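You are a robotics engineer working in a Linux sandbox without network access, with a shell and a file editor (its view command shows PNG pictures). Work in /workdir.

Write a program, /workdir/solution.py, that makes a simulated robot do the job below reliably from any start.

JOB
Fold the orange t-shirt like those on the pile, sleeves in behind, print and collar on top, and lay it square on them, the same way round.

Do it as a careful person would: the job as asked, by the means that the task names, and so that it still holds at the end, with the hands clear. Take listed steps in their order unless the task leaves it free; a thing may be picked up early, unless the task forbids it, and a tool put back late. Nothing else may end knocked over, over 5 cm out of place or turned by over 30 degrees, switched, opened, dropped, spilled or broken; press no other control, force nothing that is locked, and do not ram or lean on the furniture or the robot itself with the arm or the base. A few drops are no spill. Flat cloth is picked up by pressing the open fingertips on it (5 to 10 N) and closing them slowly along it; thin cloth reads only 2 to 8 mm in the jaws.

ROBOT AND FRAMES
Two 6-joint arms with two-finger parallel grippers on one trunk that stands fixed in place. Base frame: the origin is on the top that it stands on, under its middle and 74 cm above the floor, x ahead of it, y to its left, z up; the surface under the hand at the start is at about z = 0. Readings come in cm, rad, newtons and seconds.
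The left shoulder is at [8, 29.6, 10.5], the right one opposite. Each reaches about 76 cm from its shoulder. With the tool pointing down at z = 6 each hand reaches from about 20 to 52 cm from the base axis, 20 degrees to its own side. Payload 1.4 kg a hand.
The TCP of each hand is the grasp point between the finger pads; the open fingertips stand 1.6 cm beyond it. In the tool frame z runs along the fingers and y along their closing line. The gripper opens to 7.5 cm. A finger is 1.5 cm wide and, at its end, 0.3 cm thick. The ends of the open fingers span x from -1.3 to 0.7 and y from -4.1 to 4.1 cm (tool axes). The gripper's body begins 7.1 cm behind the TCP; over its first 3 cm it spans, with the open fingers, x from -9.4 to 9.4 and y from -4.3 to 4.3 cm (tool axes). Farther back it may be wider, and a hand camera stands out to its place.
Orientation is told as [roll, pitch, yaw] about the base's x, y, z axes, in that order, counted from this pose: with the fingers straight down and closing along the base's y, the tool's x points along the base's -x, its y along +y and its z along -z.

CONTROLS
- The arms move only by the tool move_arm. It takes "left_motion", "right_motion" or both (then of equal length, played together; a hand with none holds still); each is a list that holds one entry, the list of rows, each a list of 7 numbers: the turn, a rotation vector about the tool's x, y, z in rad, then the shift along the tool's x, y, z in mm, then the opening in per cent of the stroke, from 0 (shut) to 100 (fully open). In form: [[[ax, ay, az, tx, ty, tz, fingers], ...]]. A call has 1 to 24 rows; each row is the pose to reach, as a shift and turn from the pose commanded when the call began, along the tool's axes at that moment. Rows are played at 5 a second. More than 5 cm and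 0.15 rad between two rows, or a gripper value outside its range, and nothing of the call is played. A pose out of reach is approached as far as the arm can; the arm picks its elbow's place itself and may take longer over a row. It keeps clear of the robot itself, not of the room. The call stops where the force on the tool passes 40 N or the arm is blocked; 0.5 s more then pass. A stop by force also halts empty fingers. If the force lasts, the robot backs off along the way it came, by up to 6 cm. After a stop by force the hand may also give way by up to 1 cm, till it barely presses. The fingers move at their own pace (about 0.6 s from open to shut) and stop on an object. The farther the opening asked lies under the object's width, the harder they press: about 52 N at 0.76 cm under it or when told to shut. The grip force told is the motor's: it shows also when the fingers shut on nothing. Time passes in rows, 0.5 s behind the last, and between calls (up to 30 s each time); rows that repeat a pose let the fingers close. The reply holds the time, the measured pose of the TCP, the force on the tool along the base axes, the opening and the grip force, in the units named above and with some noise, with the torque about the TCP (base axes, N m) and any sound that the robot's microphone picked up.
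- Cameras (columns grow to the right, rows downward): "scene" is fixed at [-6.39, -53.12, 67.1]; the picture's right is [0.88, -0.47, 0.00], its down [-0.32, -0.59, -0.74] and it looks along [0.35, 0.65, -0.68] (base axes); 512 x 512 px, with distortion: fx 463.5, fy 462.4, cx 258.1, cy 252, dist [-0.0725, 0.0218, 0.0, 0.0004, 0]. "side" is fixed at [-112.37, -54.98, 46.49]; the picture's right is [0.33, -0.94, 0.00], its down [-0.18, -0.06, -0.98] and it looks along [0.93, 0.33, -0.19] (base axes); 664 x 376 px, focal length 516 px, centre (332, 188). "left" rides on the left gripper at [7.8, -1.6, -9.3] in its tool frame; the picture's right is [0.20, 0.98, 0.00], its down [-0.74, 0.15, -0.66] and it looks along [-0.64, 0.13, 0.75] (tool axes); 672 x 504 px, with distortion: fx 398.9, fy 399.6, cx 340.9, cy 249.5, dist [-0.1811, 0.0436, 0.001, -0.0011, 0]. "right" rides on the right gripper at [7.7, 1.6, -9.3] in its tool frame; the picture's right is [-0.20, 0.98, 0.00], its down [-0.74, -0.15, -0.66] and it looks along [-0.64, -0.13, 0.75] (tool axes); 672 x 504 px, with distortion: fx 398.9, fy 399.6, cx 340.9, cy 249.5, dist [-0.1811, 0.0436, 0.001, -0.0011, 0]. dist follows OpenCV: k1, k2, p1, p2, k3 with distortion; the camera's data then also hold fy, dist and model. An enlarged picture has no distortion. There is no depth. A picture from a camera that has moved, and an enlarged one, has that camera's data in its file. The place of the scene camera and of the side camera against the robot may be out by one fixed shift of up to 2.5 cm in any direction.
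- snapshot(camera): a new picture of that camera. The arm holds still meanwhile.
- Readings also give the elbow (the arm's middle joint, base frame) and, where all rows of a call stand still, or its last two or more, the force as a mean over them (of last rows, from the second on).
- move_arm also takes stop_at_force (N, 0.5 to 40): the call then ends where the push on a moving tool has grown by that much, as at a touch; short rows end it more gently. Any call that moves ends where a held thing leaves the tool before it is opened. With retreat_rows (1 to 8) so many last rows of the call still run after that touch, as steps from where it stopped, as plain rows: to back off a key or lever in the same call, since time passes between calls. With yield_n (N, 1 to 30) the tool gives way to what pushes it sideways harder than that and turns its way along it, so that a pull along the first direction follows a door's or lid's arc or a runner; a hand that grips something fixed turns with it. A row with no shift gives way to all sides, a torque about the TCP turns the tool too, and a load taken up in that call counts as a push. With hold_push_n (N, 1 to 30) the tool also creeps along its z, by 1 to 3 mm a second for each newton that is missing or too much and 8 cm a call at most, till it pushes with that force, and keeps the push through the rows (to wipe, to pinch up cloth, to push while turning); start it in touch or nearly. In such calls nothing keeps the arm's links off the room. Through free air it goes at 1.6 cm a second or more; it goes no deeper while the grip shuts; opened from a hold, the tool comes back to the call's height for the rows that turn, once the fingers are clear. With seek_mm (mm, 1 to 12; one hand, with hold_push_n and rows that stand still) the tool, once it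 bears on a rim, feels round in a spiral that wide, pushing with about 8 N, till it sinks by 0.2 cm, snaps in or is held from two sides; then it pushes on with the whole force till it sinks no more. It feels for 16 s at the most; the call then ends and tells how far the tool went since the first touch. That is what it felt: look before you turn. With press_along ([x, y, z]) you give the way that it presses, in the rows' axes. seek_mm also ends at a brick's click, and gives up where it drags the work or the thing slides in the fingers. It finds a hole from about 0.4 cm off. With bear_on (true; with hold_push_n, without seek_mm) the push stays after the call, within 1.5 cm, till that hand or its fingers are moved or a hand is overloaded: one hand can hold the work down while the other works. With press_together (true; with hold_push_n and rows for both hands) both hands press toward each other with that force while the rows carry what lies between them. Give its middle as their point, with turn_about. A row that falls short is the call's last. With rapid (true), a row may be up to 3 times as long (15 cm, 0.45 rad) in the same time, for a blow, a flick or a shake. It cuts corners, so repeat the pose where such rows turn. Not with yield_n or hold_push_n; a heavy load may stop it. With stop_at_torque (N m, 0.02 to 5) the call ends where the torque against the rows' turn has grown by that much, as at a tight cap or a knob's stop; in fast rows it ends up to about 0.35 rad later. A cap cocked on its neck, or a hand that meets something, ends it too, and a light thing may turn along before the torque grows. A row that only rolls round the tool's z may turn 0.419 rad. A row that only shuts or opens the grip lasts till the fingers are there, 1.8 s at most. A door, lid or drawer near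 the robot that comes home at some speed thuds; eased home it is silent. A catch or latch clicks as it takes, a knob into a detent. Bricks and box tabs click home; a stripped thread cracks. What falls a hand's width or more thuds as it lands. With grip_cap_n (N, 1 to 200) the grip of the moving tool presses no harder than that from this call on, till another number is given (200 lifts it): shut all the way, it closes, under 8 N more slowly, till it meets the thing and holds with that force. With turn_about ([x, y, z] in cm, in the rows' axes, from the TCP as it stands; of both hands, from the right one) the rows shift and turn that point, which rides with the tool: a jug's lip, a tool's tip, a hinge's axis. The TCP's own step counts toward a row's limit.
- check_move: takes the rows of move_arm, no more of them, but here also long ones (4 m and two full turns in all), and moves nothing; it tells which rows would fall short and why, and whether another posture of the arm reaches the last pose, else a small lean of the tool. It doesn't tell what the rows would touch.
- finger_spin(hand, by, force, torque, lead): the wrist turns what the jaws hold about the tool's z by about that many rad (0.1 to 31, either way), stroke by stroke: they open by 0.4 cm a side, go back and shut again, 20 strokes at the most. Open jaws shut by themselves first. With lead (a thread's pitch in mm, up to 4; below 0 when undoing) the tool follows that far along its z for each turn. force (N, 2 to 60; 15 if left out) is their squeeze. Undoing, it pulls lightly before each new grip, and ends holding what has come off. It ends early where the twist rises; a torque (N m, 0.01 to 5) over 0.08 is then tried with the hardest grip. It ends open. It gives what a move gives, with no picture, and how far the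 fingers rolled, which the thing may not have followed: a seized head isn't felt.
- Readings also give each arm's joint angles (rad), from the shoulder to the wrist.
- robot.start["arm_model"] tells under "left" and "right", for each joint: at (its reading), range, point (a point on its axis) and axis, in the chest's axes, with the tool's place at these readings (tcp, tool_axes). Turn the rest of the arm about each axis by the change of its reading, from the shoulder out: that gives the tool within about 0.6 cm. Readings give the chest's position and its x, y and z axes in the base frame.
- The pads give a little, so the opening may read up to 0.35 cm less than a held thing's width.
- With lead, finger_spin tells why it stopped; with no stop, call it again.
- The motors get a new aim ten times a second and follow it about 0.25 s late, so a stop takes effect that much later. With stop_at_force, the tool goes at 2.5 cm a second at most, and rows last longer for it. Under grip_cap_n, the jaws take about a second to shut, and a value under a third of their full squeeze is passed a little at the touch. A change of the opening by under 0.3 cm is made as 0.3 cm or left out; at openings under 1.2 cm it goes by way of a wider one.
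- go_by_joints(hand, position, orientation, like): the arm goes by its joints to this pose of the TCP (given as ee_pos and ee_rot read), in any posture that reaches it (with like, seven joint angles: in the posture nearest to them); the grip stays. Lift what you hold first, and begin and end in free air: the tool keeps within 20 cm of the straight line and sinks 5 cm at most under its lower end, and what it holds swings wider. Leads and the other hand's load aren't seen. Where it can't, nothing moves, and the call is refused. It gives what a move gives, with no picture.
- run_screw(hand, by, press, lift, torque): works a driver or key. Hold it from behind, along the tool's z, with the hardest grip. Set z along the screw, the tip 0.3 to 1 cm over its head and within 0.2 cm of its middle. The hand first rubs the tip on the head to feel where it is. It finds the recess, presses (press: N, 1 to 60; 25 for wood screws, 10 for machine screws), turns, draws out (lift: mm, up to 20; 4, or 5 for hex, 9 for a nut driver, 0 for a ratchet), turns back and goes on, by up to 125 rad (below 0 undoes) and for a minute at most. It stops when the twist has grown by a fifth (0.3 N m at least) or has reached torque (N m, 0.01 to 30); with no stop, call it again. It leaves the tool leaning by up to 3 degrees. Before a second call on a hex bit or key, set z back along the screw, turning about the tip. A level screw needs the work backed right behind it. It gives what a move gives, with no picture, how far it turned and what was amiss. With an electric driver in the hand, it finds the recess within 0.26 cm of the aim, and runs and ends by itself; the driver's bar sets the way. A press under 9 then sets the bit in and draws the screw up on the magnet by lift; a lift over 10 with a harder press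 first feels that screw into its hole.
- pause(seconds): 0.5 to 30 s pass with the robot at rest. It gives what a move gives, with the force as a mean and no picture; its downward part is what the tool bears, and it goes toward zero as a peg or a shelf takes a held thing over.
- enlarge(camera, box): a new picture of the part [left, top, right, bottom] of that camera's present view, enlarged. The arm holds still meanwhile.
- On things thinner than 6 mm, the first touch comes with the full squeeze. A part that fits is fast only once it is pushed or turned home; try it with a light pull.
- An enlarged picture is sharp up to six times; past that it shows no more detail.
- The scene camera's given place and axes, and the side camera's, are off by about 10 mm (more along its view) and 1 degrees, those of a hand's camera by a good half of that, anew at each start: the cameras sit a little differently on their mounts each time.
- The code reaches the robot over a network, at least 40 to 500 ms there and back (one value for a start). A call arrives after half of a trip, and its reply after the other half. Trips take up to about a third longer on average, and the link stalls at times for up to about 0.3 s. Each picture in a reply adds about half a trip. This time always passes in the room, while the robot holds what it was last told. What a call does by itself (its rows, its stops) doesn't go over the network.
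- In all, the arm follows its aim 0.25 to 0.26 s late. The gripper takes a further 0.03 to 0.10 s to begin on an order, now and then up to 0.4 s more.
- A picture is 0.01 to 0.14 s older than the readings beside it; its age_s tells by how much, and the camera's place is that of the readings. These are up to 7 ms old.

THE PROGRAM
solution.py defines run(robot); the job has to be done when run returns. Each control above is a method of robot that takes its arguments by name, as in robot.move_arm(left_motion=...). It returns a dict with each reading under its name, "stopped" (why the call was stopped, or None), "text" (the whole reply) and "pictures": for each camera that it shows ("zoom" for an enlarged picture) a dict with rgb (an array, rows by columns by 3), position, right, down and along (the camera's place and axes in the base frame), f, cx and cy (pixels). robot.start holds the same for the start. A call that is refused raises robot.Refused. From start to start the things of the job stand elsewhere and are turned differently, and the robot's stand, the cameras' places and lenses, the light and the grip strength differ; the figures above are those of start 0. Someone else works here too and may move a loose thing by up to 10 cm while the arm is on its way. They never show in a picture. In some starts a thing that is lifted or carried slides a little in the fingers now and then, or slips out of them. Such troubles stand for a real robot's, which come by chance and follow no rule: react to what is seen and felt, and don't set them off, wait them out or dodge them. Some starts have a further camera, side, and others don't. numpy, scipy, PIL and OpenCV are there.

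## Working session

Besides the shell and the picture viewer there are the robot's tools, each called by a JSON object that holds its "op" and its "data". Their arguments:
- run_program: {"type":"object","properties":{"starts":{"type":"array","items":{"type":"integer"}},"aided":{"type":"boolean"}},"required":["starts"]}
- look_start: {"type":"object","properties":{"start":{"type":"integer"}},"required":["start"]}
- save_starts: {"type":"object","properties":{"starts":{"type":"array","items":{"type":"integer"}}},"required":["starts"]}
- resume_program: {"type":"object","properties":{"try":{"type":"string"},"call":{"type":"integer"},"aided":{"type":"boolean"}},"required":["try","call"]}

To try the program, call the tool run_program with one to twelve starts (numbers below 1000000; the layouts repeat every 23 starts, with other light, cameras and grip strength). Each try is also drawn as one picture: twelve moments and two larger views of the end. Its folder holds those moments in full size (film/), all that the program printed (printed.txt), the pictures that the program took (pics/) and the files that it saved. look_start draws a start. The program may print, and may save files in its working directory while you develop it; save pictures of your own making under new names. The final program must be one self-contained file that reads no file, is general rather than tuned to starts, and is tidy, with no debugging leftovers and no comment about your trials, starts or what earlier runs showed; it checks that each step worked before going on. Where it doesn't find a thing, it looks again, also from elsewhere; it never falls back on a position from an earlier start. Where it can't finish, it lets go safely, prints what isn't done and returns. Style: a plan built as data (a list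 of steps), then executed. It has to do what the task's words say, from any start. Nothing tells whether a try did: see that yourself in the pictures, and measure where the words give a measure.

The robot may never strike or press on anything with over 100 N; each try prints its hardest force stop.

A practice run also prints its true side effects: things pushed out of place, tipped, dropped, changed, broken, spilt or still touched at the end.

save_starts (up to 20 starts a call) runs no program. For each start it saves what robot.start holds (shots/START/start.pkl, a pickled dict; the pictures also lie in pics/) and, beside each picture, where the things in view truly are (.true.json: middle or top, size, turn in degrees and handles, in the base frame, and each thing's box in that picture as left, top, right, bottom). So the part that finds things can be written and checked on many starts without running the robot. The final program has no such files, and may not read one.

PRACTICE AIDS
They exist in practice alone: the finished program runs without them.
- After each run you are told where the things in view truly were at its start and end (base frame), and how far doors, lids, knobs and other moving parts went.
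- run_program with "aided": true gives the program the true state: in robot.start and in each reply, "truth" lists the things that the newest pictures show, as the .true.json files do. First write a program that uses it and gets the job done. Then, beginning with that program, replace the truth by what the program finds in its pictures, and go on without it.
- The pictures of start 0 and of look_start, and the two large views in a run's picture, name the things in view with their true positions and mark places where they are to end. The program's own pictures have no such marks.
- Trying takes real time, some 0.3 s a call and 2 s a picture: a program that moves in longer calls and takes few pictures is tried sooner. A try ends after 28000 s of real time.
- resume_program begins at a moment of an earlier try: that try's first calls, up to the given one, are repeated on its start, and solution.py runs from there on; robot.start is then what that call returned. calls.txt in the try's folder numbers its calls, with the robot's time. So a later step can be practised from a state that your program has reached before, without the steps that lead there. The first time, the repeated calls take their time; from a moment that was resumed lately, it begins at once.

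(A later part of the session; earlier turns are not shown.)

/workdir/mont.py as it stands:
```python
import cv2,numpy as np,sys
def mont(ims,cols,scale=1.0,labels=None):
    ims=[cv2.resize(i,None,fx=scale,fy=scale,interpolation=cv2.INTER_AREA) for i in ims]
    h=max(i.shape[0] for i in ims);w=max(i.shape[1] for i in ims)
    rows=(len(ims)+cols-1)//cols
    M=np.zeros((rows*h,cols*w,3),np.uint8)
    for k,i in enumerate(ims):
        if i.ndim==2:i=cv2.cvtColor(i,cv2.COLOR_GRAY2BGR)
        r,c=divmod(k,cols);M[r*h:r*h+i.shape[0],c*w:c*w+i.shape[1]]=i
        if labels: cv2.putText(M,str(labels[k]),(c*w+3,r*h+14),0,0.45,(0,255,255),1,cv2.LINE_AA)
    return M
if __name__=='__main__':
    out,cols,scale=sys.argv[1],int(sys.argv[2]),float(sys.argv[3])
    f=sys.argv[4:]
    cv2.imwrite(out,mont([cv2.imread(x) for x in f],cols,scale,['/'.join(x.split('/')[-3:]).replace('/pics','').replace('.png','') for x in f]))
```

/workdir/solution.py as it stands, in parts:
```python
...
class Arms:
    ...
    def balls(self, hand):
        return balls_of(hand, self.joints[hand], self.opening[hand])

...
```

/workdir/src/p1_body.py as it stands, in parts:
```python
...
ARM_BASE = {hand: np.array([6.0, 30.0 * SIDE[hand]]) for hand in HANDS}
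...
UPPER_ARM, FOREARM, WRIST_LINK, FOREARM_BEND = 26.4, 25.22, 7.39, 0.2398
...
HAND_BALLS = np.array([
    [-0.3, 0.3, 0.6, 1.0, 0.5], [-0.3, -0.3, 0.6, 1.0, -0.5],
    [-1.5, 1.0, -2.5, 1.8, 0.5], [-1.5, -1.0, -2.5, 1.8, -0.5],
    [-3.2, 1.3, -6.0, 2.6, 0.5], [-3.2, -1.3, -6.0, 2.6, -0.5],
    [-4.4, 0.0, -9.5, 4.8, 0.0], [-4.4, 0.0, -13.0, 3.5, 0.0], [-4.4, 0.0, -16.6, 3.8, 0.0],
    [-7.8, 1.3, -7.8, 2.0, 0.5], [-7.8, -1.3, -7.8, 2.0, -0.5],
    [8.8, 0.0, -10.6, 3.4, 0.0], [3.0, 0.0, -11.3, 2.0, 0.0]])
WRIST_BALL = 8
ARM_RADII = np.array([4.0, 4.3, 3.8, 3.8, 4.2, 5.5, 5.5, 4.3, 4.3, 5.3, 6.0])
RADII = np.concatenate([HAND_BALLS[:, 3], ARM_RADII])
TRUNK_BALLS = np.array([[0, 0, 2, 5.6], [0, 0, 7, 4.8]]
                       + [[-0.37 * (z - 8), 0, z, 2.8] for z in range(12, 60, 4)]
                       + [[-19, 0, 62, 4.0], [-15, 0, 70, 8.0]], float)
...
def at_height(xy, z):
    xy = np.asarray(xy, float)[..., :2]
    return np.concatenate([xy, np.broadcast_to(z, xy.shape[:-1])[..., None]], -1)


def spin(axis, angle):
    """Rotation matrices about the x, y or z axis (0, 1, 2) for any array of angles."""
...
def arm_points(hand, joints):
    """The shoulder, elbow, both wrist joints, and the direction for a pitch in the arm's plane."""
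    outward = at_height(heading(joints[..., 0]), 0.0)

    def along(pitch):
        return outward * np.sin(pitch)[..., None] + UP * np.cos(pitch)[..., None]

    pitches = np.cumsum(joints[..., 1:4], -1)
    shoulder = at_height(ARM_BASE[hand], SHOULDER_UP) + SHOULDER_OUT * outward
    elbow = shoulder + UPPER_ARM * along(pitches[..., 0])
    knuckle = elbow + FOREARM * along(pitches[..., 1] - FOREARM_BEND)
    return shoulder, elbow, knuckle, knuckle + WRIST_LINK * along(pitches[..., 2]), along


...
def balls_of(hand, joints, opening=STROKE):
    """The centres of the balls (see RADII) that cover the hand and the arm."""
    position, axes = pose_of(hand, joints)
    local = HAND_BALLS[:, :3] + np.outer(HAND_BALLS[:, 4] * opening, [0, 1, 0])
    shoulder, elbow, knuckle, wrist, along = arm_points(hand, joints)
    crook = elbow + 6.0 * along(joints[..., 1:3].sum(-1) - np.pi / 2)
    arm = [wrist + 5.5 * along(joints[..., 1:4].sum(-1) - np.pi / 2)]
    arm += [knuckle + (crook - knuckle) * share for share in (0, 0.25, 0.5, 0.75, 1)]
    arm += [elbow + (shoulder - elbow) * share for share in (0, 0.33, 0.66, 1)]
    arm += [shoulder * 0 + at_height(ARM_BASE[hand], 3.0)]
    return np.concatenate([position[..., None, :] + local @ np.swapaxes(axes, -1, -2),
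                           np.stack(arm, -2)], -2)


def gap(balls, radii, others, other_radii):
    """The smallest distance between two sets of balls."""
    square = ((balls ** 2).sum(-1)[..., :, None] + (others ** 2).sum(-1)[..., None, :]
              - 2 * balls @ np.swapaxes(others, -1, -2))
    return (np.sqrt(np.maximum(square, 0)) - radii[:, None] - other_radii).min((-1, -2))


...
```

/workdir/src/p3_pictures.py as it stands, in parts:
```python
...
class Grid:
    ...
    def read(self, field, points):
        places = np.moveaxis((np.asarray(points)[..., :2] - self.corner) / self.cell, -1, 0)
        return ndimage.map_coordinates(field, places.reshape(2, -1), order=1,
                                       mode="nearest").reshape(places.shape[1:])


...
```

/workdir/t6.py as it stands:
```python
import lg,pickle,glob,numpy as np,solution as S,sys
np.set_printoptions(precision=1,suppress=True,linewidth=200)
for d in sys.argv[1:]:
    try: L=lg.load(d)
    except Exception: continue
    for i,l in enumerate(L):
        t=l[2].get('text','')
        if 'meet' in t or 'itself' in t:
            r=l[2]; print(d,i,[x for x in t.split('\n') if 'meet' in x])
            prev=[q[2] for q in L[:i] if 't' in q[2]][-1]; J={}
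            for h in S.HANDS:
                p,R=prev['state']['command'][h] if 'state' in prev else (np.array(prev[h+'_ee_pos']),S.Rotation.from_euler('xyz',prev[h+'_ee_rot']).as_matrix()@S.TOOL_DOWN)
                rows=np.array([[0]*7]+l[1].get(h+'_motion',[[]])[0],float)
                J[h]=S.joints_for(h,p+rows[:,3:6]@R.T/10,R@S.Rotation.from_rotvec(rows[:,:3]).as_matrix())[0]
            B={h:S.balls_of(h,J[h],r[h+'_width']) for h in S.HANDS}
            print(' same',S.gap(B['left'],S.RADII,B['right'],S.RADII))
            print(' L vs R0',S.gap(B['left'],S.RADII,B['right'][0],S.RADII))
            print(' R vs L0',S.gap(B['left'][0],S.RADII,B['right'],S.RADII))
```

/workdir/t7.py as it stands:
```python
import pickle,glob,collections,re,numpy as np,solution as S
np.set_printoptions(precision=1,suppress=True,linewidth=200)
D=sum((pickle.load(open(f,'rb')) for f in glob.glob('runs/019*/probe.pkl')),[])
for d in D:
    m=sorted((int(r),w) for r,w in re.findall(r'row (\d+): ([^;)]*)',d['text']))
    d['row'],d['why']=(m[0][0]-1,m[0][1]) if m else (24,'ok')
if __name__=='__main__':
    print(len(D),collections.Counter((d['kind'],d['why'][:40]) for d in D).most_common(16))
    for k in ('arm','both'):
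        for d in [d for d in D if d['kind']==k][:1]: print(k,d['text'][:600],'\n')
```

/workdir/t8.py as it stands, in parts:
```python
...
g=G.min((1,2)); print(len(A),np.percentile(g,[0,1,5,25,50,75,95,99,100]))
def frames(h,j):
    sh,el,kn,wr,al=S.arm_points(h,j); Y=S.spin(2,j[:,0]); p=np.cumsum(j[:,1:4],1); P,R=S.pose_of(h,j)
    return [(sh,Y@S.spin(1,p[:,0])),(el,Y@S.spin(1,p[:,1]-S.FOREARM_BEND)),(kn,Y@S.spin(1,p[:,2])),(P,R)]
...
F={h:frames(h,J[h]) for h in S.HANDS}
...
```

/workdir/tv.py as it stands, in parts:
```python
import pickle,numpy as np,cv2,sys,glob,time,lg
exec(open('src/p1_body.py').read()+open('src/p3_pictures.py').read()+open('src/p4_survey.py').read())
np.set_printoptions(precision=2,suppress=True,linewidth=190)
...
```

```bash
cd /workdir && cat > t9.py <<'EOF'
from t8 import *
import sys,time
rng=np.random.default_rng(0)
R=[]
for n,d in enumerate(D):
    if d['kind']!='arm' or not('other arm' in d['why'] or d['why']=='ok') or d['row']<=4: continue
    ks=[(d['row']-1,1),(max(d['row']-6,0),1)]+([(d['row'],-1)] if d['row']<24 else [])
    for k,y in ks: R.append(([d['rows'][h][k] if h in d['hands'] else d[sys.argv[1]][h] for h in S.HANDS],[d['op'][h] for h in S.HANDS],y,n))
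Q=np.array([r[0] for r in R]); OP=np.array([r[1] for r in R]); Y=np.array([r[2] for r in R]); test=np.array([r[3]%6==0 for r in R])
FF=[frames(h,Q[:,i]) for i,h in enumerate(S.HANDS)]
X=[];L=[];SH=[]
for z in np.linspace(0,26,5): X.append([0,0,z,5]);L.append(0);SH.append(0)
for z in np.linspace(0,25,6): X.append([-6*(1-z/25),0,z,4]);L.append(1);SH.append(0)
for p in ([0,0,7],[-5.5,0,7],[-4,0,3]): X.append(p+[3.5]);L.append(2);SH.append(0)
for b in S.HAND_BALLS: X.append(list(b[:4]));L.append(3);SH.append(b[4])
for p in ([8,2,-9],[8,-2,-9],[-4.4,3,-9],[-4.4,-3,-9]): X.append(p+[2.5]);L.append(3);SH.append(0)
X=np.array(X,float);L=np.array(L);SH=np.array(SH); K=len(X)
O=[np.stack([F[l][0] for l in L],1) for F in FF]; M=[np.stack([F[l][1]*[1,(-1 if (i and l==3) else 1),1] for l in L],1) for i,F in enumerate(FF)]
O=[o+m[...,1]*(OP[:,i,None]*SH)[...,None] for i,(o,m) in enumerate(zip(O,M))]
def fw(X,I):
    B=[o[I]+np.einsum('nkij,kj->nki',m[I],X[:,:3]) for o,m in zip(O,M)]
    d=np.sqrt((B[0]**2).sum(-1)[:,:,None]+(B[1]**2).sum(-1)[:,None]-2*B[0]@B[1].transpose(0,2,1))
    return B,d,d-X[:,3,None]-X[:,3]
m1=0*X;m2=0*X;N=2500;tr=np.flatnonzero(~test)
for it in range(N):
    I=rng.choice(tr,300); B,d,G=fw(X,I); T=0.6*(0.05/0.6)**(it/N); g=G.min((1,2)); w=np.exp((g[:,None,None]-G)/T); s=w.sum((1,2)); g=g-T*np.log(s); w/=s[:,None,None]
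    c=-Y[I]/(1+np.exp(np.clip(Y[I]*g/0.3,-30,30)))*(1+np.maximum(-Y[I]*g,0)); w*=c[:,None,None]; v=w/d
    gB=[v.sum(2)[...,None]*B[0]-v@B[1],v.sum(1)[...,None]*B[1]-v.transpose(0,2,1)@B[0]]
    gr=np.c_[sum(np.einsum('nkij,nki->kj',m[I],b) for m,b in zip(M,gB)),-w.sum((0,1))-w.sum((0,2))]
    m1=.9*m1+.1*gr;m2=.99*m2+.01*gr**2; X-=0.06*(1-it/N)*m1/(np.sqrt(m2/(1-.99**(it+1)))+0.3)
B,d,G=fw(X,slice(None)); g=G.min((1,2))
print(np.c_[L,X,SH,np.bincount(np.r_[G.min(1).argmin(1),G.min(2).argmin(1)],minlength=K)])
for nm,I in (('train',~test),('test',test)):
    print(nm,'hit',np.percentile(g[I&(Y<0)],[50,75,95,99,100]),'free',np.percentile(g[I&(Y>0)],[0,1,5,25]))
EOF
time python3 t9.py cmd
```

```text
1375 [-4.2 -3.  -2.4 -0.9  0.2  1.2  2.8  4.2  5. ]
[[   0.    -0.8    0.2   -1.2    5.6    0.   111. ]
 [   0.     0.1   -0.1    5.5    4.2    0.   154. ]
 [   0.    -0.     0.1   12.8    3.8    0.   183. ]
 [   0.    -0.     0.    21.3    4.8    0.   215. ]
 [   0.     0.6   -0.    25.7    5.8    0.   468. ]
 [   1.    -5.2    0.6    2.3    3.1    0.    31. ]
 [   1.    -4.     3.6    3.9    5.     0.   611. ]
 [   1.    -3.9   -3.4    3.9    5.1    0.   581. ]
 [   1.    -3.    -0.1   13.2    4.     0.   151. ]
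 [   1.    -1.5   -0.1   20.1    3.9    0.   142. ]
 [   1.     0.1    0.1   25.2    5.1    0.   396. ]
 [   2.    -3.7    0.1    7.5    3.2    0.   172. ]
 [   2.    -7.2    0.1    7.6    3.2    0.  1122. ]
 [   2.    -6.5   -0.     6.1    3.5    0.   298. ]
 [   3.     0.1    0.1    1.2    0.5    0.5  507. ]
 [   3.    -0.2   -0.1    1.1    0.6   -0.5  777. ]
 [   3.    -3.7    0.8   -1.8    0.2    0.5  316. ]
 [   3.     1.3   -1.9   -3.4   -0.1   -0.5  170. ]
 [   3.     1.3    2.9   -5.9   -0.     0.5  114. ]
 [   3.    -2.5   -3.2   -5.4   -0.4   -0.5  104. ]
 [   3.    -3.3    0.9  -14.1    1.5    0.    12. ]
 [   3.    -9.3    1.1  -11.     0.     0.   144. ]
 [   3.    -4.2   -0.1  -16.4    3.6    0.   279. ]
 [   3.    -8.6    1.9   -5.7    0.9    0.5  755. ]
 [   3.    -8.6   -2.1   -5.9    1.    -0.5  857. ]
 [   3.     9.3   -2.1  -10.8    0.8    0.   963. ]
 [   3.     3.7   -1.   -13.3   -0.3    0.    49. ]
 [   3.     6.    -0.8  -10.7   -1.     0.    20. ]
 [   3.     5.4   -2.8  -11.6   -0.7    0.    45. ]
 [   3.    -3.3    1.2  -11.1   -0.8    0.     2. ]
 [   3.    -1.5   -4.4   -9.3   -0.     0.    77. ]]
train hit [-0.3  0.1  0.6  1.   1.5] free [-1.3 -0.5 -0.2  0.4]
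test hit [-0.2  0.1  0.7  1.2  1.7] free [-2.3 -0.8 -0.3  0.4]
real	0m21.424s
user	0m21.246s
sys	0m0.229s
```

```bash
cd /workdir && python3 - <<'EOF'
import re
s=open('src/p1_body.py').read()
s=s.replace("[-7.8, 1.3, -7.8, 2.0, 0.5], [-7.8, -1.3, -7.8, 2.0, -0.5],","[-8.0, 1.4, -7.0, 2.1, 0.5], [-8.0, -1.4, -7.0, 2.1, -0.5],")
s=s.replace("ARM_RADII = np.array([4.0, 4.3, 3.8, 3.8, 4.2, 5.5, 5.5, 4.3, 4.3, 5.3, 6.0])\nRADII = np.concatenate([HAND_BALLS[:, 3], ARM_RADII])",
'''# Balls that cover the wrist link, the forearm and the upper arm: centre in the link's axes, radius.
LINK_BALLS = [np.array([[-6.3, 0.0, 7.1, 4.1]]),
              np.array([[0.0, 0.0, 25.2, 5.1], [-1.5, 0.0, 19.6, 4.0], [-3.0, 0.0, 13.0, 4.1],
                        [-4.0, 3.5, 3.9, 5.1], [-4.0, -3.5, 3.9, 5.1]]),
              np.array([[0.5, 0.0, 25.7, 5.8], [0.0, 0.0, 18.5, 4.7], [0.0, 0.0, 9.0, 4.4], [0.0, 0.0, 0.0, 5.6]])]
RADII = np.concatenate([balls[:, 3] for balls in [HAND_BALLS] + LINK_BALLS] + [[6.0]])''')
a=s.index("    shoulder, elbow, knuckle, wrist, along = arm_points(hand, joints)\n    crook"); b=s.index("def gap(")
s=s[:a]+'''    balls = [position[..., None, :] + local @ np.swapaxes(axes, -1, -2)]
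    roots, yaw = arm_points(hand, joints), spin(2, joints[..., 0])
    for link, local in zip((2, 1, 0), LINK_BALLS):
        axes = yaw @ spin(1, joints[..., 1:link + 2].sum(-1))
        balls.append(roots[link][..., None, :] + local[:, :3] @ np.swapaxes(axes, -1, -2))
    return np.concatenate(balls + [0 * position[..., None, :] + at_height(ARM_BASE[hand], 3.0)], -2)


'''+s[b:]
s=s.replace('''"""The shoulder, elbow, both wrist joints, and the direction for a pitch in the arm's plane."""''','''"""The shoulder, the elbow and both wrist joints."""''')
s=s.replace("knuckle + WRIST_LINK * along(pitches[..., 2]), along","knuckle + WRIST_LINK * along(pitches[..., 2])")
open('src/p1_body.py','w').write(s)
EOF
cat src/p[1-9]*.py src/dev.py src/e_common.py src/e8.py > solution.py
cat > t10.py <<'EOF'
from t7 import *
def col(kind,why,k):
    A=[d for d in D if d['kind']==kind and why in d['why'] and d['row']>4]
    return A,{h:np.array([S.balls_of(h,d['rows'][h][d['row']+k] if h in d['hands'] else d['cmd'][h],d['op'][h]) for d in A]) for h in S.HANDS}
P=[0,1,5,25,50,75,95,99,100]
A,B=col('arm','other arm',0); print('arm',np.percentile(S.gap(B['left'],S.RADII,B['right'],S.RADII),P))
A,B=col('trunk','body',0); b=np.array([B[d['hands'][0]][i] for i,d in enumerate(A)]); G=np.linalg.norm(b[:,:,None]-S.TRUNK_BALLS[:,:3],axis=-1)-S.RADII[:,None]-S.TRUNK_BALLS[:,3]; g=G.min((1,2)); print('trunk',np.percentile(g,P))
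for i in np.argsort(-g)[:14]: print(' ',g[i].round(1),G[i].min(1).argmin(),G[i].min(0).argmin(),end=';')
for j in range(len(S.TRUNK_BALLS)):
    I=G.min(1).argmin(1)==j
    if I.sum(): print(j,I.sum(),np.percentile(g[I],[5,50,95]))
A,B=col('self','body',0); b=np.array([B[d['hands'][0]][i] for i,d in enumerate(A)]); g=S.gap(b[:,:13],S.RADII[:13],b[:,-5:],S.RADII[-5:]); print('self',np.percentile(g,P))
EOF
python3 t10.py; python3 t6.py runs/017_start2
```

```text
arm [-4.9 -3.5 -2.9 -1.6 -0.9 -0.2  1.   2.5  4.3]
trunk [-3.9 -3.4 -2.9 -2.  -1.3 -0.6  0.   1.2  2.3]
  2.3 2 15;  1.5 14 1;  1.5 0 15;  1.3 0 15;  1.2 11 15;  0.9 14 1;  0.7 13 15;  0.7 13 15;  0.6 11 15;  0.6 5 7;  0.5 3 11;  0.5 2 6;  0.4 14 10;  0.4 1 8;0 26 [-3.3 -1.6 -0.2]
1 78 [-3.  -1.7 -0.3]
2 26 [-3.  -1.4 -0.4]
3 35 [-3.3 -1.4 -0.3]
4 43 [-3.1 -1.1 -0.1]
5 36 [-2.3 -1.  -0. ]
6 41 [-2.7 -1.6 -0.4]
7 42 [-2.6 -1.   0.1]
8 22 [-2.5 -1.  -0. ]
9 24 [-2.3 -0.8 -0.2]
10 9 [-2.6 -1.   0.1]
11 7 [-1.9 -0.2  0.4]
12 4 [-3.1 -1.8 -0.6]
13 1 [-3.2 -3.2 -3.2]
15 9 [-1.6  0.7  2. ]
self [-3.7 -3.7 -3.4 -2.6 -1.9 -1.1  2.2  3.2  3.6]
runs/017_start2 47 ['left hand out of reach, approached as far as the arm can: row 9 (row 9: the arm would meet the other arm; short by 1.6 cm and 0.017 rad)']
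 same [ 3.8  3.2  2.7  1.3 -0.  -0.9 -1.4 -1.7 -1.5 -1.3 -0.6  0.7  2.7  4.5  5.3]
 L vs R0 [ 3.8  2.8  1.3 -0.7 -2.2 -2.6 -2.4 -1.7 -0.3 -1.8 -2.6 -2.1 -0.7  1.3  2.4]
 R vs L0 [ 3.8  3.9  4.1  4.5  4.9  5.2  5.6  5.4  5.5  6.1  6.9  7.7  8.6  9.7 10.9]
```

```bash
cd /workdir && cp -r src src_v1
python3 mont.py v/m.png 3 1 runs/017_start2/top0.png runs/017_start2/top1.png $(ls runs/017_start2/film/* | tail -1); sed -n 30,50p runs/017_start2/dev.txt; grep -n "" runs/017_start2/calls.txt | sed -n 195,203p; ls runs/017_start2
```

```text
#24 work snap real=77 
#25 work snap real=80 
#26 work snap real=83 
#27 work move real=87 t=262.2 L1(45.7,12.5,2.0) e(0.7,-0.8,0.2) F(-5.5,2.9,-0.5) w2.44 R1(44.8,-19.0,2.0) e(0.7,0.8,0.2) F(-8.4,-1.6,-1.0) w2.52 
#28 work move real=92 t=263.8 L4(45.6,12.3,10.0) e(0.7,-0.9,-0.8) F(0.6,0.6,-3.5) w2.44 R4(44.8,-19.2,10.1) e(0.7,0.6,-0.7) F(-0.1,-0.6,-2.3) w2.52 
#29 look1 move real=95 t=267.7 L13(40.4,12.5,38.2) e(0.5,-0.3,0.4) F(4.3,0.0,5.9) w7.47 R13(28.3,3.8,34.4) e(0.8,0.6,0.2) F(-0.5,0.0,-3.7) w7.47 
#30 look1 paus real=96 t=269.0 
#31 look1 snap real=97 
#32 look1 snap real=98 
#33 look1 move real=99 t=272.5 L7(31.5,-8.2,39.6) e(-0.3,-0.7,0.7) F(-5.9,1.2,-7.5) w7.47 R7(26.9,-29.5,24.1) e(0.2,-0.1,-0.1) F(-0.9,-0.1,2.6) w7.47 
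#34 look1 paus real=100 t=273.8 
#35 look1 snap real=101 
#36 look1 snap real=102 
   T (34,-26,0) (44,-23,0) (40,13,0) (40,10,0) (38,20,1) 0.56 4.3
   area 1026.1875
rect [36.33277696 -2.50981727] 89.8701786008125 [22.13552506 46.35834327]
#37 work move real=105 t=278.6 L13(25.4,-2.5,8.2) e(-0.1,-0.5,-0.8) F(5.6,-4.3,2.0) w3.96 R13(45.7,-1.8,8.8) e(0.2,1.4,0.1) F(-10.0,-4.3,-4.9) w4.0 
#38 work move real=105 t=279.8 L2(26.0,-3.0,4.0) e(-0.0,-0.2,0.0) F(0.5,0.4,2.1) w3.96 R2(45.7,-2.2,2.9) e(-0.5,0.5,-1.1) F(5.7,4.4,1.7) w4.0 
#39 work move real=107 t=280.7 R1(47.0,-3.1,3.2) e(0.8,-0.3,-0.8) F(11.6,7.3,1.5) w4.0 
#40 work move real=112 t=282.5 L4(26.0,-3.2,0.5) e(0.7,-1.8,1.8) F(0.6,0.6,9.3) w3.96 R4(46.7,-3.2,0.4) e(1.1,-0.0,1.9) F(7.6,4.5,9.5) w4.0 
#41 work snap real=114 
195:195 269.7 s snapshot
196:196 272.5 s move_arm
197:197 273.8 s pause
198:198 274.1 s snapshot
199:199 274.4 s snapshot
200:200 278.6 s move_arm
201:201 279.8 s move_arm
202:202 280.7 s move_arm
203:203 282.5 s move_arm
cal.pkl
calls.txt
dev.txt
film
film.png
log.pkl
pics
printed.txt
solution.py
top0.png
top1.png
```

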